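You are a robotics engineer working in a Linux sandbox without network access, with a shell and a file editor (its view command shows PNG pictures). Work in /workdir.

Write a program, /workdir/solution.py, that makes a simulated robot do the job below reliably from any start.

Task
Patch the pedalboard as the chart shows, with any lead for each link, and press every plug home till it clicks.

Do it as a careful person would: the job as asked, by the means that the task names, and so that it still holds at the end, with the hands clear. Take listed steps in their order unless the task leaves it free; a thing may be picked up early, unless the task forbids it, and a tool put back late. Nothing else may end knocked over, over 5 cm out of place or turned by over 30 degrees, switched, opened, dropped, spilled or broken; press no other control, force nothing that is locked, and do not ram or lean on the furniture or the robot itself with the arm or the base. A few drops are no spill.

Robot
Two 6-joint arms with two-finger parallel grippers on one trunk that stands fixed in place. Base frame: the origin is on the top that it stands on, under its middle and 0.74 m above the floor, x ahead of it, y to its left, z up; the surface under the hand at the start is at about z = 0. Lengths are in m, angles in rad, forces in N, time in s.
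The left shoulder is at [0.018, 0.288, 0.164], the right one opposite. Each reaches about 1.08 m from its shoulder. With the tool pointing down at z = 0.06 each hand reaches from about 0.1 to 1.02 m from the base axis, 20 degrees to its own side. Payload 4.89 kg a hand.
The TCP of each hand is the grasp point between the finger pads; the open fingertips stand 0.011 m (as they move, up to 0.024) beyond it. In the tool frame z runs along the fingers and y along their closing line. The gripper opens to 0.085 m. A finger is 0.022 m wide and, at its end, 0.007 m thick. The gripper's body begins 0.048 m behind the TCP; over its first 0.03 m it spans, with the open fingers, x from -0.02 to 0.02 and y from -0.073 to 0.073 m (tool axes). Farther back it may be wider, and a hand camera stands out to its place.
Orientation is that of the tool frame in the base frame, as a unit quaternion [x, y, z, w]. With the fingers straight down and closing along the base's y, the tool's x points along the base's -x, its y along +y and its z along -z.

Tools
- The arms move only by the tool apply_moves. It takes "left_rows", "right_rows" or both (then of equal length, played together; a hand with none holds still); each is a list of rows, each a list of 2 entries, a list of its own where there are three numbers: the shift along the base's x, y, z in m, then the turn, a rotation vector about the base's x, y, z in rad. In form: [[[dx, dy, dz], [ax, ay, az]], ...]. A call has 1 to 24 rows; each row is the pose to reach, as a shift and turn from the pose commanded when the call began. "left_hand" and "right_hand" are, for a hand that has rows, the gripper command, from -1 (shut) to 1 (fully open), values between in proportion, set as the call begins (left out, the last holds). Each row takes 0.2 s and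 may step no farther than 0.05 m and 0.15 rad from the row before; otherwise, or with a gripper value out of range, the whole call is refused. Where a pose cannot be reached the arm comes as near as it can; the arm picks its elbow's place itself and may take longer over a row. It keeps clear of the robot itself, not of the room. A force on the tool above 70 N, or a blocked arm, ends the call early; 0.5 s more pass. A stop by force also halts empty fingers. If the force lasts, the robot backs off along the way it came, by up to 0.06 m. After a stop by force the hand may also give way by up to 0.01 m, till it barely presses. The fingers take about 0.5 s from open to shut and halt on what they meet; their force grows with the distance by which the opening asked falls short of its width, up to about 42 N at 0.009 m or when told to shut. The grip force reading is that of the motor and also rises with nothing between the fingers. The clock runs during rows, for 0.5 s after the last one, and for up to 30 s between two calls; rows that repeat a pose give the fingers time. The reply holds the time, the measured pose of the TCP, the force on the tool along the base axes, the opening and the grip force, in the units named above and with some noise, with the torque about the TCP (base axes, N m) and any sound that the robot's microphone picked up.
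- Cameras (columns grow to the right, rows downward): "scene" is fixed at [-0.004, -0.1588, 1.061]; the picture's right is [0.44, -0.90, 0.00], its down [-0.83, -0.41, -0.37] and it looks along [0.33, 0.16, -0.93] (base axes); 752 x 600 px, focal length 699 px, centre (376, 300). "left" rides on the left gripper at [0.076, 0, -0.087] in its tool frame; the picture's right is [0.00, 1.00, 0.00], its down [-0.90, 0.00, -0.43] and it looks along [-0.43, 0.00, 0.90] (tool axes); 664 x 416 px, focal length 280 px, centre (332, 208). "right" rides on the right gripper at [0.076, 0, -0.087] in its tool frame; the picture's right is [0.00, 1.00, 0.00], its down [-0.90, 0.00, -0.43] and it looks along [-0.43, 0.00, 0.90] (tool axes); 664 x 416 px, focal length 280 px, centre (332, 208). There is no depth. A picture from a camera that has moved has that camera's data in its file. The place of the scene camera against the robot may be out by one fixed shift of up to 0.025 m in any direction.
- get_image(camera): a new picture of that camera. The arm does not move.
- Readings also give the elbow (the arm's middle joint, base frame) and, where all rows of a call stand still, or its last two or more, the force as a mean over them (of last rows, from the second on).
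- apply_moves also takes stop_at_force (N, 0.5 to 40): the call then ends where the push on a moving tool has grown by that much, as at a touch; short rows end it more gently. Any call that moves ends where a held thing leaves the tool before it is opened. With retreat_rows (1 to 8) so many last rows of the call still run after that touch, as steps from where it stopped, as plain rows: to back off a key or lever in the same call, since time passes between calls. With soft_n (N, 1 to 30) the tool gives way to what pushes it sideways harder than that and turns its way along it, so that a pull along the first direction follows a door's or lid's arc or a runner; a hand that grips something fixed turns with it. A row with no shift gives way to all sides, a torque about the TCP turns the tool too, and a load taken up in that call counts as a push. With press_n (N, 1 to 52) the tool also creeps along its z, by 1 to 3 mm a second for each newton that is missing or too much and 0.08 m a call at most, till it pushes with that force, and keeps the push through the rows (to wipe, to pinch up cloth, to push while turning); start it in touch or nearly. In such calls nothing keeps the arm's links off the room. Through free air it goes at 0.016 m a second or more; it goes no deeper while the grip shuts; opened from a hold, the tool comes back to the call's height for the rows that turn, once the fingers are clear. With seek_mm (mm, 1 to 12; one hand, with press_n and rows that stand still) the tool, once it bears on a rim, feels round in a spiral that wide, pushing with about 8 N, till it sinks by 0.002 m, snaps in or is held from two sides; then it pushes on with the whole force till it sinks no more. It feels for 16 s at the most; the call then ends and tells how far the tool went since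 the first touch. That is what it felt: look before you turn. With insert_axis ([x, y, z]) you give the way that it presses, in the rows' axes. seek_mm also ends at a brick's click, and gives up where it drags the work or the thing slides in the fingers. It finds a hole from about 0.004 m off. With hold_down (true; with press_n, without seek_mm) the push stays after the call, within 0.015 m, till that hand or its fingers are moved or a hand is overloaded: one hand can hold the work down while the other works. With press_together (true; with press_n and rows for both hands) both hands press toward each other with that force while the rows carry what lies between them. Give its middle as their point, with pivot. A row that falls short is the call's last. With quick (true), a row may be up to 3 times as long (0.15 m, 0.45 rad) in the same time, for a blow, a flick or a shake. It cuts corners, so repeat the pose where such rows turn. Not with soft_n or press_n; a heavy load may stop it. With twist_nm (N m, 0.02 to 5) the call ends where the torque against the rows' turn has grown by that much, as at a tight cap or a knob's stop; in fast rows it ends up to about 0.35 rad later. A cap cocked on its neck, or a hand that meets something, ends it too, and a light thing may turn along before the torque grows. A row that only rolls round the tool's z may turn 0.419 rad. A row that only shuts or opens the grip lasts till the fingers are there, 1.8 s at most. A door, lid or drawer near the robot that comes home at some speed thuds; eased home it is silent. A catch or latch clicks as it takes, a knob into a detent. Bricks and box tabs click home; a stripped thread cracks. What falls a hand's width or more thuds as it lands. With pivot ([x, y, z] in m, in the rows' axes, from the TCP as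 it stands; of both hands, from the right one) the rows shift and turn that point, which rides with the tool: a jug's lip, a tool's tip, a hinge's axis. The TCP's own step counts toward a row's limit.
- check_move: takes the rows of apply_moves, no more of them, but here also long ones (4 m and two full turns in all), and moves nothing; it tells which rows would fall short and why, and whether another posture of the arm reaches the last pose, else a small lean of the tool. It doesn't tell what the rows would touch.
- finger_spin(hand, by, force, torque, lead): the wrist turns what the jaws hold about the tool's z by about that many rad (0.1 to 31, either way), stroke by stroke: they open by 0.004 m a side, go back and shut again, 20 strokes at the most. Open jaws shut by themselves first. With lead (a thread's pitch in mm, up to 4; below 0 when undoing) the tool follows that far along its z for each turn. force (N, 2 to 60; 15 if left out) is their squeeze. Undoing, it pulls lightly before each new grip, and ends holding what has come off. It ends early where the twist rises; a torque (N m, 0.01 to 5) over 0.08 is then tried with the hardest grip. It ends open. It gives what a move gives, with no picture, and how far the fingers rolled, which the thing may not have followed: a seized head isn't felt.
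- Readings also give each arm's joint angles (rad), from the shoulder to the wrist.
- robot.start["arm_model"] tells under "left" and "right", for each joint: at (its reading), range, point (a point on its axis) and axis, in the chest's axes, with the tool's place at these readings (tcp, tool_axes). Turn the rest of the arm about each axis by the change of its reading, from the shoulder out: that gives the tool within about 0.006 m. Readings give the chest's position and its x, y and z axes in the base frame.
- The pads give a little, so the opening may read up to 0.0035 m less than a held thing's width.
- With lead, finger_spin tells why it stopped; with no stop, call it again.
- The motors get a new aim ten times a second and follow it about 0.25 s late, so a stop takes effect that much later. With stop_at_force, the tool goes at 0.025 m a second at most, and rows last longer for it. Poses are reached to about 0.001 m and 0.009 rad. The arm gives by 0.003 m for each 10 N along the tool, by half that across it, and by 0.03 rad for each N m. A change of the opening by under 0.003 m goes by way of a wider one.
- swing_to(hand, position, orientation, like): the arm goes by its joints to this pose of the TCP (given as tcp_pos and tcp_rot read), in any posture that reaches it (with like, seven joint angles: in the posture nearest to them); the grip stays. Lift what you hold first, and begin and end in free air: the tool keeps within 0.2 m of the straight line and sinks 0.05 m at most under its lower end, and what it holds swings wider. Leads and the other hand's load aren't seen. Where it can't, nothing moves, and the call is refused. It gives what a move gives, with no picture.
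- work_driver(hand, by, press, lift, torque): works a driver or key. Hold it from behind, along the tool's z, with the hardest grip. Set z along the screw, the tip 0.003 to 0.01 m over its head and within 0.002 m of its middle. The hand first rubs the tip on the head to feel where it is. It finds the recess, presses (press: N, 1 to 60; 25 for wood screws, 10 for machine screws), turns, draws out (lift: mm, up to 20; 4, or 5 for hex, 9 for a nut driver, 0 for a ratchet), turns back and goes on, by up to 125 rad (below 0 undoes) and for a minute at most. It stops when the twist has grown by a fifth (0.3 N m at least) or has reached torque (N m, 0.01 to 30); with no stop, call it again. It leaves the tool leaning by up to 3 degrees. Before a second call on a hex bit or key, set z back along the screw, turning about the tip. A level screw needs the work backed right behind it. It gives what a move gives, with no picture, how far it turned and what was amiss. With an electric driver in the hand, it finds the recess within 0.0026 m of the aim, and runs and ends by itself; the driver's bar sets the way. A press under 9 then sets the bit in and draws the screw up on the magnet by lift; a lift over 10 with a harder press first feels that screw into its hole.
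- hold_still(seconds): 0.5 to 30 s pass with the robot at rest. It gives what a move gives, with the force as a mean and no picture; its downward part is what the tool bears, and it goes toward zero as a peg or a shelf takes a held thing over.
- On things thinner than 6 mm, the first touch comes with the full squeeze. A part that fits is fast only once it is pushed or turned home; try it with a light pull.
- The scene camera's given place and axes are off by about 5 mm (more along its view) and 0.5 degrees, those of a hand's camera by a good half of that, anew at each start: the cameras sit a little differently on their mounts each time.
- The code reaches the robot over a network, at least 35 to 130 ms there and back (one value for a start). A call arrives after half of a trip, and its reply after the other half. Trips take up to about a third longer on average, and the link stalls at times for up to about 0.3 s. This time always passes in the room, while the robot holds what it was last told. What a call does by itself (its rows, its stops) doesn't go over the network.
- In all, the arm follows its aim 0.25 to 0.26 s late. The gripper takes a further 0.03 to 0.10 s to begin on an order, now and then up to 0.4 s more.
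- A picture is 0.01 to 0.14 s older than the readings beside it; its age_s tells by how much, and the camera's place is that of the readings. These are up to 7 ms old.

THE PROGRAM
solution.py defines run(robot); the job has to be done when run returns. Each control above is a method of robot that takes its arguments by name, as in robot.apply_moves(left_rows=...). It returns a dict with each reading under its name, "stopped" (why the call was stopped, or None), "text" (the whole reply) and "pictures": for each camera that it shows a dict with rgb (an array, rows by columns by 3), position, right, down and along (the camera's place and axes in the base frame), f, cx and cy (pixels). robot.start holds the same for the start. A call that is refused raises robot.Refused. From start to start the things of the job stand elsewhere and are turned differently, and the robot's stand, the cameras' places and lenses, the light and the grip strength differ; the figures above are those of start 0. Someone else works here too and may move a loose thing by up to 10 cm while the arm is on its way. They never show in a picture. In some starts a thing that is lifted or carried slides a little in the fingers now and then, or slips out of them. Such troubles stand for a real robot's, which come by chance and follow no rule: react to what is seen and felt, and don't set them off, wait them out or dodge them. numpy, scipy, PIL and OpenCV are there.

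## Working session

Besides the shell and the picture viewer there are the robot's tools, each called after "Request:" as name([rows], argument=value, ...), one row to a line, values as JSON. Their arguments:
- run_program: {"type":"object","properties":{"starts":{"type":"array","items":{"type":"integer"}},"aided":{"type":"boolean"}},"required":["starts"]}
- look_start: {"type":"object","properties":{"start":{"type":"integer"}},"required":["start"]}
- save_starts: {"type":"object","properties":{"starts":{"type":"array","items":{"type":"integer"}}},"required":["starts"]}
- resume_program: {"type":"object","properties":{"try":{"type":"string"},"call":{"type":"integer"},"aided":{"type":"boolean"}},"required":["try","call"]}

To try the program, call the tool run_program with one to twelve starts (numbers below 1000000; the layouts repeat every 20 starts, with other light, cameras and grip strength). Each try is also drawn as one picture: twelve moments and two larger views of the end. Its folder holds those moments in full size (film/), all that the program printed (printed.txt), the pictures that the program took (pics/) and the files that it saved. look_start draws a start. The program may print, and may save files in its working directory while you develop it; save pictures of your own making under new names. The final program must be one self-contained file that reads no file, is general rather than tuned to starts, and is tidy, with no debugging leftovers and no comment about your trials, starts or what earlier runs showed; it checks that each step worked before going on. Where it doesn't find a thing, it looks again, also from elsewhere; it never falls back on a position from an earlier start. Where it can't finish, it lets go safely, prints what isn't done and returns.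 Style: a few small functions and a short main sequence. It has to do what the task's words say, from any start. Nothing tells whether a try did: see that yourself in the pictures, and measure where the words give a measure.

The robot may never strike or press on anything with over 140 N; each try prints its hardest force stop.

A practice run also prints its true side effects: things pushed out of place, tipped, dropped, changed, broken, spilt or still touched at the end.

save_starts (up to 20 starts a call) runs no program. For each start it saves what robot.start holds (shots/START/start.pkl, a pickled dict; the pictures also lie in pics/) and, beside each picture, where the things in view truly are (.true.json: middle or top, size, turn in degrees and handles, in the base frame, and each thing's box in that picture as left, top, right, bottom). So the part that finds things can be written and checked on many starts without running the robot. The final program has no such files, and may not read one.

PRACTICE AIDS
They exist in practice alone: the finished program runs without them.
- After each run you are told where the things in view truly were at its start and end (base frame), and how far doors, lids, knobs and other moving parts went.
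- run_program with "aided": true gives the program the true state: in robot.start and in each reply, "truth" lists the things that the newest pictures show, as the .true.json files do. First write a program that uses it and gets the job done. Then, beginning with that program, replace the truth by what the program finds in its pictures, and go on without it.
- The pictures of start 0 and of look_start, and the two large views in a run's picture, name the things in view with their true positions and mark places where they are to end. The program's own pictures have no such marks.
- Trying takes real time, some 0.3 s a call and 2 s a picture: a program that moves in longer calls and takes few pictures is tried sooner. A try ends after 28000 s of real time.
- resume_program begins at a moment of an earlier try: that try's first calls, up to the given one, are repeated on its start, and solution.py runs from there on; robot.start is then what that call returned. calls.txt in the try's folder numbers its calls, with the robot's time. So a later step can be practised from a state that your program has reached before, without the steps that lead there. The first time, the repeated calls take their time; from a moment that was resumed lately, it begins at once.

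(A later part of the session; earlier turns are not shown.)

Request:
run_program(starts=[17,3,4,8,15,19], aided=true)

```text
start 17: the program ran to its end; ended at 1916 s after 1233 calls; force stops 0; side effects: none; picture: runs/035_start17/film.png
truly, at the start (base frame, m): red patch lead middle [0.544, 0.388, 0.003]; red jack plug middle [0.447, 0.461, 0.007], turned -116.0 degrees; red jack plug middle [0.427, 0.421, 0.007], turned -116.0 degrees; yellow patch lead middle [0.31, 0.324, 0.003]; yellow jack plug middle [0.189, 0.314, 0.007], turned -75.0 degrees; yellow jack plug middle [0.2, 0.271, 0.007], turned -75.0 degrees; purple patch lead middle [0.318, -0.172, 0.003]; purple jack plug middle [0.198, -0.15, 0.007], turned -90.0 degrees; purple jack plug middle [0.198, -0.194, 0.007], turned -90.0 degrees; grey patch lead middle [0.545, -0.261, 0.003]; grey jack plug middle [0.431, -0.222, 0.007], turned -98.0 degrees; grey jack plug middle [0.425, -0.265, 0.007], turned -98.0 degrees; pink patch lead middle [0.281, -0.411, 0.003]; pink jack plug middle [0.192, -0.329, 0.007], turned -122.0 degrees; pink jack plug middle [0.169, -0.367, 0.007], turned -122.0 degrees; patch chart middle [0.659, 0.116, 0.133], turned -93.0 degrees
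truly, at the end (base frame, m): red patch lead middle [0.385, 0.179, 0.169]; red jack plug middle [0.405, 0.084, 0.071], turned -7.0 degrees; red jack plug middle [0.41, 0.274, 0.071], turned -160.0 degrees; yellow patch lead middle [0.42, 0.094, 0.172]; yellow jack plug middle [0.403, 0.006, 0.071], turned 3.0 degrees; yellow jack plug middle [0.408, 0.196, 0.072], turned 171.0 degrees; purple patch lead middle [0.426, 0.06, 0.17]; purple jack plug middle [0.407, 0.162, 0.071], turned -170.0 degrees; grey patch lead middle [0.429, 0.021, 0.171]; grey jack plug middle [0.406, 0.118, 0.071], turned -157.0 degrees; pink patch lead middle [0.418, 0.133, 0.169]; pink jack plug middle [0.404, 0.04, 0.071], turned 24.0 degrees; pink jack plug middle [0.409, 0.24, 0.071], turned -163.0 degrees; pedalboard middle [0.361, 0.102, 0.039], turned -91.0 degrees; patch chart middle [0.659, 0.116, 0.133], turned -93.0 degrees; valve shield middle [0.47, 0.526, 0.029], turned -90.0 degrees
Trying again: a plug sits badly in the fingers
Trying again: a plug sits badly in the fingers
Trying again: a plug sits badly in the fingers
Trying again: a plug sits badly in the fingers
cycles 20 links 5

start 3: the program ran to its end; ended at 373 s after 252 calls; force stops 0; side effects: patch grey a is still touched; patch grey b is still touched; picture: runs/035_start3/film.png
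truly, at the start (base frame, m): red patch lead middle [0.454, 0.375, 0.003]; red jack plug middle [0.335, 0.399, 0.007], turned -90.0 degrees; red jack plug middle [0.335, 0.355, 0.007], turned -90.0 degrees; yellow patch lead middle [0.221, 0.245, 0.003]; yellow jack plug middle [0.11, 0.196, 0.007], turned -56.0 degrees; yellow jack plug middle [0.135, 0.159, 0.007], turned -56.0 degrees; purple patch lead middle [0.222, -0.244, 0.003]; purple jack plug middle [0.129, -0.168, 0.007], turned -121.0 degrees; purple jack plug middle [0.106, -0.205, 0.007], turned -121.0 degrees; grey patch lead middle [0.413, -0.39, 0.003]; grey jack plug middle [0.334, -0.298, 0.007], turned -129.0 degrees; grey jack plug middle [0.306, -0.333, 0.007], turned -129.0 degrees; pink patch lead middle [0.282, -0.358, 0.003]; pink jack plug middle [0.2, -0.269, 0.007], turned -126.0 degrees; pink jack plug middle [0.174, -0.305, 0.007], turned -126.0 degrees; patch chart middle [0.529, 0.1, 0.133], turned -85.0 degrees
truly, at the end (base frame, m): red patch lead middle [0.454, 0.375, 0.003]; red jack plug middle [0.335, 0.399, 0.007], turned -90.0 degrees; yellow patch lead middle [0.323, -0.047, 0.174]; yellow jack plug middle [0.309, -0.138, 0.071], turned -25.0 degrees; yellow jack plug middle [0.336, 0.05, 0.071], turned 164.0 degrees; purple patch lead middle [0.222, -0.244, 0.003]; purple jack plug middle [0.129, -0.168, 0.007], turned -121.0 degrees; grey patch lead middle [0.316, -0.005, 0.183]; grey jack plug middle [0.314, -0.104, 0.083], turned -4.0 degrees; grey jack plug middle [0.342, 0.094, 0.088], turned -171.0 degrees; pink patch lead middle [0.282, -0.358, 0.003]; pink jack plug middle [0.174, -0.305, 0.007], turned -126.0 degrees; pedalboard middle [0.29, 0.04, 0.039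], turned -98.0 degrees; patch chart middle [0.529, 0.1, 0.133], turned -85.0 degrees; valve shield middle [0.37, 0.476, 0.029], turned -90.0 degrees; fuse cap middle [0.248, 0.476, 0.01], turned -90.0 degrees
DRAWOUT STOP 249
cycles 2 links 1

start 4: the program ran to its end; ended at 690 s after 457 calls; force stops 0; side effects: patch grey a is still touched; patch grey b is still touched; picture: runs/035_start4/film.png
truly, at the start (base frame, m): red patch lead middle [0.507, 0.377, 0.003]; red jack plug middle [0.386, 0.367, 0.007], turned -75.0 degrees; red jack plug middle [0.398, 0.325, 0.007], turned -75.0 degrees; yellow patch lead middle [0.372, 0.231, 0.003]; yellow jack plug middle [0.268, 0.293, 0.007], turned -110.0 degrees; yellow jack plug middle [0.252, 0.252, 0.007], turned -110.0 degrees; purple patch lead middle [0.392, -0.296, 0.003]; purple jack plug middle [0.277, -0.263, 0.007], turned -98.0 degrees; purple jack plug middle [0.271, -0.306, 0.007], turned -98.0 degrees; grey patch lead middle [0.483, -0.369, 0.003]; grey jack plug middle [0.369, -0.327, 0.007], turned -99.0 degrees; grey jack plug middle [0.362, -0.371, 0.007], turned -99.0 degrees; pink patch lead middle [0.38, -0.436, 0.003]; pink jack plug middle [0.259, -0.426, 0.007], turned -84.0 degrees; pink jack plug middle [0.264, -0.47, 0.007], turned -84.0 degrees; patch chart middle [0.592, -0.011, 0.133], turned -100.0 degrees
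truly, at the end (base frame, m): red patch lead middle [0.42, -0.097, 0.149]; red jack plug middle [0.404, -0.195, 0.071], turned -14.0 degrees; red jack plug middle [0.391, -0.005, 0.071], turned 179.0 degrees; yellow patch lead middle [0.444, -0.062, 0.144]; yellow jack plug middle [0.388, 0.039, 0.071], turned -157.0 degrees; yellow jack plug middle [0.402, -0.161, 0.071], turned -37.0 degrees; purple patch lead middle [0.392, -0.296, 0.003]; grey patch lead middle [0.432, -0.023, 0.171]; grey jack plug middle [0.386, 0.073, 0.084], turned -135.0 degrees; grey jack plug middle [0.399, -0.118, 0.084], turned -14.0 degrees; pink patch lead middle [0.38, -0.436, 0.003]; pink jack plug middle [0.259, -0.426, 0.007], turned -84.0 degrees; pink jack plug middle [0.264, -0.47, 0.007], turned -84.0 degrees; pedalboard middle [0.348, -0.025, 0.039], turned -86.0 degrees; patch chart middle [0.592, -0.011, 0.133], turned -100.0 degrees; fuse cap middle [0.348, 0.426, 0.01], turned -90.0 degrees
Trying again: a plug sits badly in the fingers
DRAWOUT STOP 454
cycles 6 links 2

start 8: the program ran to its end; ended at 389 s after 255 calls; force stops 0; side effects: patch grey a is still touched; picture: runs/035_start8/film.png
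truly, at the start (base frame, m): red patch lead middle [0.504, 0.5, 0.003]; red jack plug middle [0.385, 0.471, 0.007], turned -63.0 degrees; red jack plug middle [0.405, 0.432, 0.007], turned -63.0 degrees; yellow patch lead middle [0.42, 0.329, 0.003]; yellow jack plug middle [0.308, 0.375, 0.007], turned -102.0 degrees; yellow jack plug middle [0.299, 0.332, 0.007], turned -102.0 degrees; purple patch lead middle [0.335, -0.13, 0.003]; purple jack plug middle [0.215, -0.112, 0.007], turned -90.0 degrees; purple jack plug middle [0.217, -0.156, 0.007], turned -88.0 degrees; grey patch lead middle [0.425, -0.255, 0.003]; grey jack plug middle [0.306, -0.235, 0.007], turned -89.0 degrees; grey jack plug middle [0.307, -0.279, 0.007], turned -89.0 degrees; pink patch lead middle [0.304, -0.365, 0.003]; pink jack plug middle [0.192, -0.318, 0.007], turned -102.0 degrees; pink jack plug middle [0.183, -0.361, 0.007], turned -102.0 degrees; patch chart middle [0.656, 0.173, 0.133], turned -94.0 degrees
truly, at the end (base frame, m): red patch lead middle [0.504, 0.5, 0.003]; red jack plug middle [0.385, 0.471, 0.007], turned -63.0 degrees; red jack plug middle [0.405, 0.432, 0.007], turned -63.0 degrees; yellow patch lead middle [0.42, 0.329, 0.003]; yellow jack plug middle [0.299, 0.332, 0.007], turned -102.0 degrees; purple patch lead middle [0.48, -0.014, 0.161]; purple jack plug middle [0.43, -0.1, 0.071], turned 4.0 degrees; purple jack plug middle [0.453, 0.089, 0.071], turned 170.0 degrees; grey patch lead middle [0.5, -0.006, 0.12]; grey jack plug middle [0.434, -0.066, 0.082], turned 1.0 degrees; grey jack plug middle [0.517, 0.055, 0.008], turned 6.0 degrees; pink patch lead middle [0.304, -0.365, 0.003]; pink jack plug middle [0.192, -0.318, 0.007], turned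 -102.0 degrees; pink jack plug middle [0.183, -0.361, 0.007], turned -102.0 degrees; pedalboard middle [0.407, 0.077, 0.039], turned -97.0 degrees; patch chart middle [0.656, 0.173, 0.133], turned -94.0 degrees
no regrip
cycles 3 links 1

start 15: the program ran to its end; ended at 1941 s after 1227 calls; force stops 6, the hardest at 70 N; side effects: none; picture: runs/035_start15/film.png
truly, at the start (base frame, m): red jack plug middle [0.185, 0.45, 0.007], turned -69.0 degrees; red jack plug middle [0.201, 0.409, 0.007], turned -69.0 degrees; yellow patch lead middle [0.502, 0.358, 0.003]; purple patch lead middle [0.414, -0.194, 0.003]; purple jack plug middle [0.297, -0.165, 0.007], turned -93.0 degrees; purple jack plug middle [0.294, -0.209, 0.007], turned -93.0 degrees; grey patch lead middle [0.407, -0.265, 0.003]; grey jack plug middle [0.289, -0.243, 0.007], turned -90.0 degrees; grey jack plug middle [0.288, -0.286, 0.007], turned -90.0 degrees; pink patch lead middle [0.292, -0.322, 0.003]; pink jack plug middle [0.17, -0.325, 0.007], turned -75.0 degrees; pink jack plug middle [0.181, -0.368, 0.007], turned -75.0 degrees; patch chart middle [0.638, 0.161, 0.133], turned -98.0 degrees; valve shield middle [0.47, 0.588, 0.029], turned -90.0 degrees; pedalboard middle [0.354, 0.083, 0.039], turned -107.0 degrees
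truly, at the end (base frame, m): red patch lead middle [0.421, 0.019, 0.141]; red jack plug middle [0.356, -0.06, 0.071], turned -31.0 degrees; red jack plug middle [0.406, 0.133, 0.071], turned 155.0 degrees; yellow patch lead middle [0.403, 0.0, 0.1]; yellow jack plug middle [0.395, 0.091, 0.071], turned 141.0 degrees; purple patch lead middle [0.433, 0.059, 0.154]; purple jack plug middle [0.414, 0.166, 0.071], turned -176.0 degrees; purple jack plug middle [0.366, -0.018, 0.071], turned -34.0 degrees; grey patch lead middle [0.406, 0.108, 0.158]; grey jack plug middle [0.375, 0.015, 0.071], turned -10.0 degrees; grey jack plug middle [0.425, 0.209, 0.071], turned 160.0 degrees; pink patch lead middle [0.457, 0.135, 0.15]; pink jack plug middle [0.434, 0.242, 0.071], turned -153.0 degrees; pink jack plug middle [0.386, 0.058, 0.074], turned -36.0 degrees; pedalboard middle [0.348, 0.085, 0.039], turned -104.0 degrees; patch chart middle [0.638, 0.161, 0.133], turned -98.0 degrees
Trying again: a plug sits badly in the fingers
Trying again: a plug sits badly in the fingers
Trying again: a plug sits badly in the fingers
Trying again: a plug sits badly in the fingers
cycles 20 links 4

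start 19: the program ran to its end; ended at 1851 s after 1209 calls; force stops 0; side effects: none; picture: runs/035_start19/film.png
truly, at the start (base frame, m): red patch lead middle [0.3, 0.365, 0.003]; red jack plug middle [0.209, 0.445, 0.007], turned -121.0 degrees; red jack plug middle [0.187, 0.408, 0.007], turned -121.0 degrees; yellow patch lead middle [0.532, 0.384, 0.003]; yellow jack plug middle [0.41, 0.384, 0.007], turned -80.0 degrees; yellow jack plug middle [0.418, 0.341, 0.007], turned -80.0 degrees; purple patch lead middle [0.421, -0.172, 0.003]; purple jack plug middle [0.302, -0.151, 0.007], turned -92.0 degrees; purple jack plug middle [0.301, -0.194, 0.007], turned -91.0 degrees; grey patch lead middle [0.424, -0.235, 0.003]; grey jack plug middle [0.302, -0.236, 0.007], turned -78.0 degrees; grey jack plug middle [0.312, -0.279, 0.007], turned -78.0 degrees; pink patch lead middle [0.383, -0.439, 0.003]; pink jack plug middle [0.291, -0.36, 0.007], turned -120.0 degrees; pink jack plug middle [0.269, -0.398, 0.007], turned -120.0 degrees; patch chart middle [0.645, 0.049, 0.133], turned -83.0 degrees
truly, at the end (base frame, m): red patch lead middle [0.337, 0.175, 0.172]; red jack plug middle [0.372, 0.087, 0.071], turned 12.0 degrees; red jack plug middle [0.328, 0.272, 0.071], turned -160.0 degrees; yellow patch lead middle [0.412, 0.107, 0.155]; yellow jack plug middle [0.346, 0.196, 0.071], turned -169.0 degrees; purple patch lead middle [0.426, 0.076, 0.144]; purple jack plug middle [0.354, 0.163, 0.071], turned -148.0 degrees; grey patch lead middle [0.441, 0.04, 0.139]; grey jack plug middle [0.408, -0.065, 0.071], turned 21.0 degrees; grey jack plug middle [0.364, 0.12, 0.071], turned -145.0 degrees; pink patch lead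 middle [0.39, 0.144, 0.165]; pink jack plug middle [0.382, 0.044, 0.071], turned 41.0 degrees; pink jack plug middle [0.336, 0.238, 0.071], turned -122.0 degrees; pedalboard middle [0.325, 0.093, 0.039], turned -77.0 degrees; patch chart middle [0.645, 0.049, 0.133], turned -83.0 degrees; cream knob middle [0.29, 0.526, 0.008], turned -90.0 degrees
Trying again: a plug sits badly in the fingers
Trying again: a plug sits badly in the fingers
Trying again: a plug sits badly in the fingers
cycles 20 links 5
```

```bash
cd /workdir; ls; ls src dev | head -100; wc -l src/*
```

```text
__pycache__
dev
pics
runs
shots
solution.py
src
start0
dev:
a.png
aid.py
b.png
cands.pkl
e1.py
e10.py
e2.py
e3.py
e4.py
e5.py
e6.py
e7.py
e8.py
e9.py
ed1.py
ed2.py
ed3.py
ed4.py
env.py
fault.py
fault2.py
feats.pkl
final.sh
geo.py
hook.py
hooktest.py
hooktest2.py
l2.sh
layouts.py
lg.py
lib0.py
main.py
mk.sh
peek.py
plugs.pkl
sheet.py
sheet0.png
sheet1.png
sheet2.png
sheet3.png
sheet4.png
src_027
src_030
st.py
sub.py
t1.py
t10.py
t11.py
t12.py
t13.py
t14.py
t15.py
t16.py
t17.py
t18.py
t19.py
t2.py
t20.py
t21.py
t22.py
t23.py
t24.py
t25.py
t26.py
t27.py
t28.py
t29.py
t3.py
t30.py
t31.py
t32.py
t33.py
t34.py
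t4.py
t5.py
t6.py
t7.py
t8.py
t9.py

src:
a_head.py
a_zdebug.py
b_view.py
c_board.py
d_plug.py
f_rig.py
g_survey.py
h_skills.py
i_pick.py
j_hang.py
k_plug.py
m_job.py
   79 src/a_head.py
    1 src/a_zdebug.py
   87 src/b_view.py
  147 src/c_board.py
  172 src/d_plug.py
  135 src/f_rig.py
  125 src/g_survey.py
   65 src/h_skills.py
  164 src/i_pick.py
  116 src/j_hang.py
  163 src/k_plug.py
   93 src/m_job.py
 1347 total
```

```bash
cd /workdir; cat src/a_head.py src/a_zdebug.py src/f_rig.py src/k_plug.py
```

```text
"""Patch the pedalboard as its chart shows.

For each link, one hand lifts a lead by a plug, and the hands take the two
plugs in turn as they hang tip down. Each hand's camera then measures how the
other hand holds its plug, and both plugs are pressed home till they click.
"""
import itertools
import time
from dataclasses import dataclass, field, replace

import cv2
import numpy as np
from scipy.optimize import least_squares
from scipy.spatial.transform import Rotation

# Lengths are in m, angles in degrees and forces in N.
HANDS = ("left", "right")
SIDE = {"left": 1, "right": -1}
OTHER = {"left": "right", "right": "left"}
UP = np.array([0.0, 0.0, 1.0])
DOWN = Rotation.from_quat([0, 1, 0, 0])

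# The robot.
OPEN, AJAR = 0.085, 0.035  # openings of the fingers
BASE = np.array([0.06, 0.42, 0.0])  # the foot of the left arm's first axis
SHOULDER = 0.135  # how far the shoulder stands out from that axis
CAMERA_AT = np.array([0.076, 0.0, -0.087])  # in the tool frame
ARM_STIFFNESS = 3500  # N/m

# The board: five pedals in a row, each with OUT on its left and IN on its right.
PEDALS = 5
SOCKET_Z = 0.0635
SOCKET_ROW = np.array([0.078 * (2 - i) + 0.017 * s for i in range(PEDALS) for s in (1, -1)])

# The leads, and how the hands pass them.
TIP = 0.046  # from the middle of a plug's barrel to its tip
SHAFT = 0.030  # how deep a plug goes into its socket
HANG_AT = np.array([0.28, 0.0, 0.28])  # where a free plug hangs to be taken
INWARD = 67.5  # how far the hands turn toward each other there
CATCH_LEAN = 33  # how far a hand leans to take a hanging plug
SWAY_FILTER = np.convolve(np.ones(6), np.ones(6))  # a hanging lead sways to and fro in six rows


class Trouble(Exception):
    """A step did not work."""


def unit(v):
    return v / np.linalg.norm(v, axis=-1, keepdims=True)


def unlike(a, b):
    """The distance between places, or between colours."""
    return np.linalg.norm(a - b, axis=-1)


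def heading(yaw):
    """The level unit vector at this angle from the base's x."""
    a = np.radians(yaw)
    return np.stack([np.cos(a), np.sin(a), np.zeros_like(a)], -1)


def bearing(v):
    return np.degrees(np.arctan2(v[1], v[0]))


def wrap(angle):
    return (angle + 180) % 360 - 180


def grid(*ranges):
    """All combinations of the values, one to a row."""
    return np.stack(np.meshgrid(*ranges, indexing="ij"), -1).reshape(-1, len(ranges))


def span(half, step):
    return np.arange(-round(half / step), round(half / step) + 1) * step


DEBUG={'log':lambda *a:None}
# ---------------------------------------------------------------- the robot

STILL = [[0, 0, 0], [0, 0, 0]]


@dataclass
class Pose:
    """A place of the TCP; the tool points down, leaning by `lean` toward the heading `yaw`."""
    place: np.ndarray
    yaw: float = 0.0
    lean: float = 0.0

    @property
    def turn(self):
        return Rotation.from_euler("yz", [-self.lean, self.yaw], degrees=True) * DOWN

    def moved(self, shift):
        return Pose(self.place + shift, self.yaw, self.lean)


def blend(a, b, share):
    return Pose(a.place + (b.place - a.place) * share, a.yaw + (b.yaw - a.yaw) * share, a.lean + (b.lean - a.lean) * share)


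def sided(hand, x, y, z, yaw=0.0, lean=0.0):
    """A pose of the left hand, mirrored for the right one."""
    return Pose(np.array([x, SIDE[hand] * y, z]), SIDE[hand] * yaw, lean)


def openings(hands, gap):
    return {hand + "_hand": gap / OPEN * 2 - 1 for hand in hands}


class Rig:
    """The robot's calls, with the poses last commanded and the cameras' mounts."""

    def __init__(self, robot):
        self.robot = robot
        self.reading = robot.start
        self.mounts = {hand: np.zeros(6) for hand in HANDS}
        self.pose, self.turn, self.grips = {}, {}, {}
        self.clicks = 0
        for hand in HANDS:
            self.resync(hand)

    def call(self, control, **orders):
        try:
            return control(**orders)
        except self.robot.Refused as refusal:
            raise Trouble("a call was refused: %s" % refusal)

    def apply(self, **orders):
        self.reading = self.call(self.robot.apply_moves, **orders)
        self.clicks += "snap" in self.reading["text"]

    def measured(self, hand):
        return np.array(self.reading[hand + "_tcp_pos"]), Rotation.from_quat(self.reading[hand + "_tcp_rot"])

    def gap(self, hand):
        return self.reading[hand + "_finger_gap"]

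    def holds(self, hand, least=0.009):
        """Whether the shut fingers are kept apart by a barrel, or by any part that is at least this thick."""
        return least < self.gap(hand) < 0.019

    def resync(self, hand):
        place, self.turn[hand] = self.measured(hand)
        _, across, along = self.turn[hand].as_matrix().T
        last = self.pose[hand].yaw if hand in self.pose else 0.0
        yaw = last + wrap(bearing(across) - 90 - last)
        self.pose[hand] = Pose(place, yaw, np.degrees(np.arctan2(along @ heading(yaw), -along[2])))

    def look(self, hand):
        return View(hand, self.call(self.robot.get_image, camera=hand)["pictures"][hand], self.mounts[hand])

    def rows(self, hand, poses):
        place, back = self.pose[hand].place, self.turn[hand].inv()
        return [[(pose.place - place).tolist(), (pose.turn * back).as_rotvec().tolist()] for pose in poses]

    def reaches(self, ways):
        """Whether the hands named can go through their lists of poses."""
        reply = self.call(self.robot.check_move, **{hand + "_rows": self.rows(hand, poses) for hand, poses in ways.items()})
        return not any("fall short" in key for key in reply)

    def steps(self, hand, goal, pace):
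        start = self.pose[hand]
        turn = np.hypot(goal.yaw - start.yaw, goal.lean - start.lean)
        return int(max(unlike(goal.place, start.place) / pace, turn / 7.5)) + 1

    def move(self, goals, pace=0.045, calm=False, **options):
        """Move hands straight to their goals, `pace` a row at most. A calm move leaves a hanging lead at rest.

        Tells whether the move ran to its end without a stop.
        """
        count = max(self.steps(hand, goal, pace) for hand, goal in goals.items())
        speeds = np.convolve(np.ones(count), SWAY_FILTER if calm else [1.0])
        if len(speeds) > 24 or count > 20:
            half = {hand: blend(self.pose[hand], goal, 0.5) for hand, goal in goals.items()}
            return self.move(half, pace, calm, **options) and self.move(goals, pace, calm, **options)
        shares = np.cumsum(speeds) / speeds.sum()
        rows = {hand + "_rows": self.rows(hand, [blend(self.pose[hand], goal, s) for s in shares])
                for hand, goal in goals.items()}
        self.apply(**rows, **options)
        stopped = bool(self.reading["stopped"])
        for hand, goal in goals.items():
            place, turn = self.measured(hand)
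            self.pose[hand], self.turn[hand] = goal, goal.turn
            if stopped or unlike(place, goal.place) > 0.003 or (turn * goal.turn.inv()).magnitude() > 0.03:
                self.resync(hand)
        return not stopped

    def go(self, goals, pace=0.045, calm=False, gap=None):
        """A move through free air, which has to arrive; the hands may open to `gap` on the way."""
        starts = {hand: self.pose[hand] for hand in goals}
        if not self.move(goals, pace, calm, **({} if gap is None else openings(goals, gap))):
            why = self.reading["stopped"]
            self.move(starts, pace, calm)
            raise Trouble("a move was %s" % why)
        for hand, goal in goals.items():
            now = self.pose[hand]
            if unlike(now.place, goal.place) > 0.012 or abs(now.yaw - goal.yaw) + abs(now.lean - goal.lean) > 6:
                raise Trouble("the %s hand fell short of its goal" % hand)

    def grip(self, hands, gap, rows=3):
        """Set the opening of these hands; 0 is the hardest grip."""
        self.apply(**openings(hands, gap), **{hand + "_rows": [STILL] * rows for hand in hands})

    def wait(self, seconds):
        self.reading = self.call(self.robot.hold_still, seconds=seconds)


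def both(*where):
    return {hand: sided(hand, *where) for hand in HANDS}


# ---------------------------------------------------------------- plugging in

@dataclass
class Aim:
    """The socket for a hand's plug, and the hand's grip and heading there."""
    socket: np.ndarray
    grip: Grip
    yaw: float

    def over(self, height):
        """The pose that holds the plug upright with its tip this high over the socket."""
        return self.grip.pose(self.socket + (TIP + height) * UP, self.yaw)


def drawn_back(pose):
    return pose.moved(-0.06 * pose.turn.apply(UP))


def clears_neighbours(bench, pose):
    """Whether shut fingers there stay clear of the plugs that are in."""
    offsets = bench.board.sockets[bench.filled] - pose.place
    ahead, left = offsets @ heading(pose.yaw), offsets @ heading(pose.yaw + 90)
    return not np.any((-0.028 < ahead) & (ahead < 0.031) & (abs(left) < 0.026))


def choose_aims(rig, bench, link):
    """Headings at which both hands reach their sockets: a little inward, or outward where a hand's own base is near."""
    pairs = [pair for pair in itertools.product(range(-60, 76, 15), repeat=2) if 0 <= sum(pair) <= 60]
    for inward in sorted(pairs, key=lambda pair: np.linalg.norm(np.array(pair) - 16) + 0.3 * abs(sum(pair) - 32)):
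        aims = {hand: Aim(bench.board.sockets[socket], rig.grips[hand], bench.board.yaw - SIDE[hand] * angle)
                for hand, socket, angle in zip(HANDS, sorted(link), inward)}
        ways = {}
        for hand, aim in aims.items():
            home = aim.over(-SHAFT)
            if fits(bench, home, CAMERA_SHAPE) and clears_neighbours(bench, home):
                ways[hand] = [aim.over(0.2), aim.over(0.03), home.moved(-0.012 * UP), drawn_back(home), drawn_back(home).moved(0.22 * UP)]
        if len(ways) == 2 and rig.reaches(ways):
            DEBUG['log']('inward', inward)
            return aims
    max(rig.grips.values(), key=lambda grip: grip.lean).trusted = False
    raise Trouble("the sockets are out of reach with these grips")


def sweep_in(rig, bench, aims):
    """Bring the plugs over their sockets from the robot's side, which lays the cords there over toward the chart."""
    ahead = heading(bench.board.yaw)

    def ways(backs):
        return {hand: [aim.over(height).moved(shift * ahead) for height, shift in [(0.2, -back), (0.025, -back), (0.025, 0.06), (0.03, 0)]]
                for (hand, aim), back in zip(aims.items(), backs)}

    choices = sorted(itertools.product((0.05, 0.025, 0), repeat=2), key=sum, reverse=True)
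    backs = next((backs for backs in choices if rig.reaches(ways(backs))), (0, 0))
    DEBUG['log']('backs', backs)
    for poses in zip(*ways(backs).values()):
        rig.go(dict(zip(aims, poses)), pace=0.03)


def check_sockets(rig, aims):
    """Aim at the sockets as the hands' cameras show them now."""
    holes = {hand: find_hole(rig.look(hand), aim.socket, 0.008) for hand, aim in aims.items()}
    DEBUG['log']('holes', *[None if hole is None else ((hole - aims[hand].socket)[:2] * 1000).round(1) for hand, hole in holes.items()])
    if all(hole is None for hole in holes.values()):
        raise Trouble("the sockets are not where they were")
    for hand, hole in holes.items():
        if hole is not None:
            aims[hand].socket = hole


def depth_in(rig, hand, aim):
    """How far the tip of the plug in this hand is below its socket's mouth."""
    return aim.socket[2] - aim.grip.plug(*rig.measured(hand)).at(-TIP)[2]


def enter(rig, hand, aim):
    """Guide a plug's tip into its socket, feeling round for it if it meets the rim."""
    if not rig.holds(hand):
        raise Trouble("a plug has slipped out of the fingers")
    rig.go({hand: aim.over(0.004)}, pace=0.01)
    rig.resync(hand)
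    rig.go({hand: aim.over(0.003)})
    rig.move({hand: aim.over(-0.012)}, pace=0.003, stop_at_force=8)
    DEBUG['log']('depth', depth_in(rig, hand, aim))
    if depth_in(rig, hand, aim) < 0.006:
        rig.apply(**{hand + "_rows": [STILL] * 3}, press_n=10, seek_mm=5, insert_axis=[0, 0, -1])
        rig.resync(hand)
        DEBUG['log']('sought depth', depth_in(rig, hand, aim))
    if depth_in(rig, hand, aim) < 0.006:
        raise Trouble("a plug did not enter its socket")


def press(rig, hand, aim, force):
    """Push a plug down with this force; then ease off, so that the arm doesn't spring down when the fingers open."""
    travel = max(SHAFT - depth_in(rig, hand, aim), 0) + force / ARM_STIFFNESS
    rig.move({hand: rig.pose[hand].moved(-travel * UP)}, pace=0.004, stop_at_force=force)
    DEBUG['log']('home depth', depth_in(rig, hand, aim), rig.clicks)
    push = rig.reading[hand + "_ft_force"][2]
    rig.move({hand: rig.pose[hand].moved(max(push - 3, 0) / ARM_STIFFNESS * UP)})
    rig.resync(hand)


def shake_free(rig, hand, aim, turn):
    """Half lift a plug and turn it in its socket, to free a cord that is caught under it or the fingers."""
    plug = aim.grip.plug(*rig.measured(hand))
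    lifted = plug.middle + max(depth_in(rig, hand, aim) - 0.01, 0) * UP
    rig.move({hand: aim.grip.pose(lifted, aim.yaw + turn)}, pace=0.004, stop_at_force=10)


def press_home(rig, hand, aim):
    """Press a plug till it clicks, and once more, as the click may come before it is seated. Tells whether it clicked."""
    clicks = rig.clicks
    for force, turn in [(28, 0), (36, 0), (36, 10), (40, -10), (40, 0)]:
        if force > 28 and rig.clicks == clicks:
            DEBUG['log']('blocked', rig.look(hand).f)
            shake_free(rig, hand, aim, turn)
        press(rig, hand, aim, force)
        if rig.clicks > clicks:
            press(rig, hand, aim, 22)
            if depth_in(rig, hand, aim) > SHAFT - 0.002:
                break
    return rig.clicks > clicks


def draw_out(rig, bench, aims):
    """Take both plugs out and back from under any cord, gently in case one is fast. Tells whether they came free."""
    def gently(height, back):
        goals = {hand: aim.over(height).moved(-back * heading(bench.board.yaw)) for hand, aim in aims.items()}
        return rig.move(goals, pace=0.01, stop_at_force=10)

    return gently(0.025, 0) and any(gently(0.025, back) and gently(0.2, back) for back in (0.05, 0.1))


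def back_off(rig):
    """Let go of the plugs: open the fingers a little, draw them back along the tool, and rise."""
    rig.grips.clear()
    rig.grip(HANDS, 0.025)
    rig.move({hand: drawn_back(rig.pose[hand]) for hand in HANDS}, pace=0.015)
    rig.move({hand: rig.pose[hand].moved([-0.02, 0, 0.22]) for hand in HANDS})


def plug_in(rig, bench, link):
    """Put in both plugs and let go. Tells whether both clicked; a plug that has clicked is never pulled out again."""
    aims = choose_aims(rig, bench, link)
    cords_over = [sum(min(made) < socket < max(made) for made in bench.made) for socket in sorted(link)]
    first, second = HANDS[::-1] if cords_over[1] > cords_over[0] else HANDS
    try:
        sweep_in(rig, bench, aims)
        check_sockets(rig, aims)
        enter(rig, first, aims[first])
        enter(rig, second, aims[second])
        if not press_home(rig, first, aims[first]):
            raise Trouble("a plug did not click")
    except Trouble:
        if draw_out(rig, bench, aims):
            follow_board(rig, bench)
            raise
        home = False
    else:
        home = press_home(rig, second, aims[second])
    back_off(rig)
    return home
```

```bash
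cd /workdir; cat src/g_survey.py src/h_skills.py src/m_job.py; cat dev/final.sh dev/mk.sh dev/main.py
```

```text
# ---------------------------------------------------------------- looking round

LOOKOUTS = np.array([(0.42, 0.38, 0.38, 0, -15), (0.33, 0.16, 0.40, 0, 10), (0.22, 0.16, 0.36, 0, -20)])
ELSEWHERE = np.array([(0, 0, 0, 0, 0), (-0.03, 0.04, 0.04, -15, 5), (-0.01, -0.02, -0.02, 15, -5)])


@dataclass
class Bench:
    board: Board
    chart: np.ndarray  # x, y and yaw of the middle of its foot
    links: list
    made: list = field(default_factory=list)  # the links whose plugs have clicked
    tried: list = field(default_factory=list)  # where plugs have been reached for

    @property
    def filled(self):
        return [socket for link in self.made for socket in link]

    def before_chart(self, points):
        """How far points lie before the chart's sloping face; beside the chart, there is a little more room."""
        offset = points - np.r_[self.chart[:2], 0]
        ahead, left = offset @ heading(self.chart[2]), offset @ heading(self.chart[2] + 90)
        return 0.554 * offset[..., 2] - ahead + 0.12 * (abs(left) > 0.22)


def look_from(rig, goals):
    rig.go(goals, gap=OPEN)
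    return [rig.look(hand) for hand in goals]


def survey(rig, shift):
    """Pictures of the whole table from above."""
    return [view for where in LOOKOUTS + shift for view in look_from(rig, both(*where))]


def close_views(rig, board):
    """Pictures of the sockets from several sides, which tell how the cameras sit on their mounts."""
    views = []
    for yaw, lean, ahead, height in [(0, 0, 0.02, 0.17), (-55, 0, 0.01, 0.1), (0, 25, -0.01, 0.1), (55, 0, 0.01, 0.1), (0, -12, 0.02, 0.16)]:
        views += look_from(rig, {hand: Pose(board.at(ahead, SIDE[hand] * 0.135) + height * UP, board.yaw + SIDE[hand] * yaw, lean)
                                 for hand in HANDS})
    return views


def read_bench(rig, shift):
    """Find the board, learn how the cameras sit, and read the chart."""
    rise(rig, 0.42)
    views = survey(rig, shift)
    board = find_board(views[2:])
    if board is None:
        raise Trouble("the board is not in sight")
    views += close_views(rig, board)
    for reach in (0.009, 0.004):
        board, rig.mounts = fit_board(views, board, reach)
    return Bench(board, *read_chart(views[2:4], pedal_colours(views, board)))


def study(rig):
    """The bench, looked at from elsewhere till it is made out; or None."""
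    for shift in ELSEWHERE:
        try:
            return read_bench(rig, shift)
        except Trouble as trouble:
            print("Looking again:", trouble)
    return None


def follow_board(rig, bench):
    """Find the board anew if its empty sockets are no longer where they were. The hands may hold a lead between them."""
    views = []
    for x, lean in [(0.33, 10), (0.24, -15)]:
        rig.go(both(x, 0.11, 0.38, -15, lean))
        views += [rig.look(hand) for hand in HANDS]
    sockets = np.delete(bench.board.sockets, bench.filled, 0)
    if np.mean([any(find_hole(view, socket, 0.005) is not None for view in views) for socket in sockets]) < 0.6:
        board = find_board(views, np.delete(SOCKET_ROW, bench.filled))
        DEBUG['log']('board', board, bench.board)
        if board and unlike(board.middle, bench.board.middle) < 0.16:
            bench.board = board


def loose_plugs(rig, bench, shift):
    """The plugs that lie on the table, the easiest to take first."""
    rise(rig, 0.38)
    plugs = [plug for plug in agreed([plugs_in_view(view) for view in survey(rig, shift)]) if lies_free(bench, plug)]
    sure = [plug for plug in plugs if plug.score > 0.62 or any(side_by_side(plug, other) for other in plugs)]
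    return sorted(sure if sure and not shift.any() else plugs, key=lambda plug: -ease(bench, plug, sure))


def lies_free(bench, plug):
    """Whether a plug lies on the open part of the table: beside the board, and before the chart."""
    return bench.board.distance(plug.middle) > 0.02 and bench.before_chart(plug.middle) > 0.02 and abs(plug.middle[1]) < 0.62


def side_by_side(plug, other):
    """Whether these lie as the two ends of a folded lead do."""
    return 0.025 < unlike(plug.middle, other.middle) < 0.065 and plug.axis @ other.axis > 0.95


def by_cord(plug, points, width):
    """Whether any of the points lies within this width of the line that a lying plug's cord runs along."""
    offsets = points - plug.middle
    along, across = offsets @ plug.axis, np.cross(offsets, plug.axis) @ UP
    return np.any((0.04 < along) & (along < 0.21) & (abs(across) < width))


def ease(bench, plug, others):
    """How easy a plug is to take: its loop should drag no other plug along, and the fingers should catch nothing else."""
    tries = sum(unlike(place, plug.middle) < 0.015 for place in bench.tried)
    covered = any(by_cord(plug, other.at(np.array([-TIP, 0.0])), 0.065) for other in others)
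    crowded = any(0 < unlike(plug.middle, other.middle) < 0.036 or by_cord(other, plug.middle, 0.028) for other in others)
    room = min(bench.board.distance(plug.middle), 0.08)
    return min(plug.score, 0.62) + 5 * room - 0.2 * abs(plug.middle[1]) - 0.3 * tries - 0.6 * covered - 0.25 * crowded


def rise(rig, height):
    """Raise the hands that are lower than this: straight up, or after a step aside where an arm is in its own way."""
    steps = sorted(grid([0, 0.04, 0.08], span(0.08, 0.04), [0]), key=np.linalg.norm)
    for hand, pose in list(rig.pose.items()):
        if pose.place[2] < height - 0.02:
            ways = [[pose.moved(step), pose.moved(step + (height - pose.place[2]) * UP)] for step in steps]
            for goal in next((way for way in ways if rig.reaches({hand: way})), ways[0]):
                rig.go({hand: goal})


# ---------------------------------------------------------------- how a hand holds a plug

@dataclass
class Grip:
    """How a hand holds a plug: its barrel's middle in the tool frame, and the lean at which it points straight down."""
    offset: np.ndarray
    lean: float
    trusted: bool = True

    def pose(self, middle, yaw, tilt=0.0):
        """The pose that puts the plug there, its cord end tipped forward by `tilt`."""
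        pose = Pose(np.array(middle, float), yaw, self.lean - tilt)
        return pose.moved(-pose.turn.apply(self.offset))

    def plug(self, place, turn):
        a = np.radians(self.lean)
        return Plug(place + turn.apply(self.offset), turn.apply([-np.sin(a), 0, -np.cos(a)]))

    def serves(self):
        """Whether the barrel lies well within the pads, and the hand would stay clear of the board with the plug home."""
        ahead, _, height = self.pose((TIP - SHAFT) * UP, 0).place
        return self.trusted and 5 < self.lean < 52 and -0.017 < ahead < 0.002 and 0.003 < height - fingertip_drop(self.lean) < 0.015


def fingertip_drop(lean):
    """How far the shut fingers reach below the TCP."""
    return 0.024 * np.cos(np.radians(lean)) + 0.011 * abs(np.sin(np.radians(lean)))


def upright_grip(lean=CATCH_LEAN):
    """The grip with the barrel in the middle of the pads."""
    return Grip(np.array([0.0035, 0, 0.0192]), lean)


def table_grip(lean):
    """The grip on a lying plug that keeps the fingertips just off the table."""
    return Grip(UP * (fingertip_drop(lean) - 0.005) / np.cos(np.radians(lean)), lean + 90, False)


def fit_grip(sights):
    """How a hand holds its plug, from (picture, the hand's place, its turn), the side view first; or None."""
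    def plugs(p, place, turn):
        """From rows of the tip's place in the tool frame and the grip's lean."""
        lean = np.radians(p[:, 3])
        axes = np.c_[-np.sin(lean), np.zeros(len(p)), -np.cos(lean)]
        return place + turn.apply(p[:, :3] + TIP * axes), turn.apply(axes)

    def edges(p, width):
        return np.array([outline_score(view, *plugs(p, *pose), SHAFT_OUTLINE, width) for view, *pose in sights])

    def refined(p):
        for width in (2, 1.2, 0.7):
            p, score = climb(lambda p: edges(p, width).mean(0), p, np.array([0.0004, 0.0004, 0.0004, 1]) * width, 2)
        return score, p

    x, z, lean = grid(span(0.02, 0.0015), 0.018 + span(0.024, 0.0015), CATCH_LEAN + span(40, 4)).T
    guesses = np.c_[x + TIP * np.sin(np.radians(lean)), 0 * x, z + TIP * np.cos(np.radians(lean)), lean]
    guesses = best(guesses, shaft_score(sights[0][0], *plugs(guesses, *sights[0][1:])), 300)
    _, p = max(map(refined, best(guesses, edges(guesses, 2).mean(0), 4)), key=lambda fit: fit[0])
    DEBUG['log']('edges', edges(p[None], 0.7).ravel())
    if edges(p[None], 0.7).min() < 0.6:
        return None
    return Grip(plugs(p[None], np.zeros(3), Rotation.identity())[0][0], p[3])


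# ---------------------------------------------------------------- the job

def patch(rig, bench, link):
    """Make one link, going on from whatever the hands hold. Tells whether both plugs clicked."""
    if not rig.grips:
        pick_up(rig, bench)
    for hand in HANDS:
        if hand not in rig.grips:
            catch(rig, hand)
    for hand in HANDS:
        if not rig.grips[hand].serves():
            let_hang(rig, hand)
            catch(rig, hand)
    measure_grips(rig)
    return plug_in(rig, bench, link)


def recover(rig):
    """After a step has failed: see which hands still hold a plug, and bring all up into free air."""
    rig.wait(1.0)
    for hand in HANDS:
        rig.resync(hand)
    rig.grips = {hand: grip for hand, grip in rig.grips.items() if rig.holds(hand, 0.002)}
    empty = [hand for hand in HANDS if hand not in rig.grips]
    shut = [hand for hand in empty if rig.gap(hand) < 0.02]
    if shut:
        rig.grip(shut, 0.025)
    for hand in empty:
        if rig.grips and unlike(rig.pose[hand].place, HANG_AT) < 0.1:
            rig.go({hand: rig.pose[hand].moved(-0.1 * heading(rig.pose[hand].yaw))}, pace=0.02)
    rise(rig, 0.35)
    for hand in sorted(empty, key=lambda hand: SIDE[hand] * rig.pose[hand].place[1]):
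        swing_back(rig, hand)
        rig.go({hand: rest_pose(hand)})


def put_down(rig, bench):
    """Lay a lead that is still held on the table, beside the board."""
    if len(rig.grips) == 2:
        let_hang(rig, "left")
        rig.go({"left": rig.pose["left"].moved(-0.1 * heading(rig.pose["left"].yaw))})
        rig.go({"left": rest_pose("left")})
    for hand, grip in list(rig.grips.items()):
        y, lean = min(bench.board.middle[1] + SIDE[hand] * 0.31, 0.38), min(grip.lean - 90, 0) * (grip.lean > 45)
        for x, z in [(0.24, 0.55), (0.24, 0.36), (0.33, 0.1)]:
            rig.go({hand: Pose(np.array([x, y, z]), 0, lean)}, calm=True)
        rig.move({hand: rig.pose[hand].moved(-0.07 * UP)}, pace=0.005, stop_at_force=3)
        del rig.grips[hand]
        rig.grip([hand], AJAR)
        rise(rig, 0.38)


def make_link(rig, bench, link):
    """Try a link several times over, now and then starting afresh. Tells whether both plugs clicked."""
    for attempt in range(12):
        try:
            if attempt:
                recover(rig)
            if attempt in (5, 9):
                put_down(rig, bench)
            return patch(rig, bench, link)
        except Trouble as trouble:
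            print("Trying again:", trouble)
            DEBUG['log']('TROUBLE', trouble)
    return False


def come_clear(rig, bench):
    """Lay down whatever is still held, and bring both hands to rest above the table."""
    for _ in range(3):
        try:
            recover(rig)
            return put_down(rig, bench)
        except Trouble as trouble:
            print("Trying again:", trouble)
    rig.grip(HANDS, AJAR)
    print("Not done: the hands have let go, but could not be brought to rest.")


def job(robot):
    rig = Rig(robot)
    bench = study(rig)
    if bench is None:
        print("Not done: no link is made, as the board or its chart could not be made out.")
        return
    DEBUG['calib'] = bench.board.middle, bench.board.yaw, rig.mounts
    for link in bench.links:
        if not make_link(rig, bench, link):
            break
        bench.made.append(link)
    come_clear(rig, bench)
    for out, into in bench.links[len(bench.made):]:
        print("Not done: OUT of pedal %d to IN of pedal %d, counted from the left." % (out // 2 + 1, into // 2 + 1))
cd /workdir; cat $(ls src/[a-x]_*.py | grep -v zdebug) | grep -v DEBUG | sed 's/^def job(robot)/def run(robot)/' > solution.py; python -m py_compile solution.py
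cd /workdir; cat src/[a-x]_*.py dev/hook.py "$@" > solution.py; python -m py_compile solution.py
def run(robot):
    robot=Spy(robot); DEBUG['log']=robot.log
    try: job(robot)
    except Trouble as e: print('TROUBLE',e)
    finally:
        robot.done(); pickle.dump(DEBUG.get('calib'),open('calib.pkl','wb'))
```

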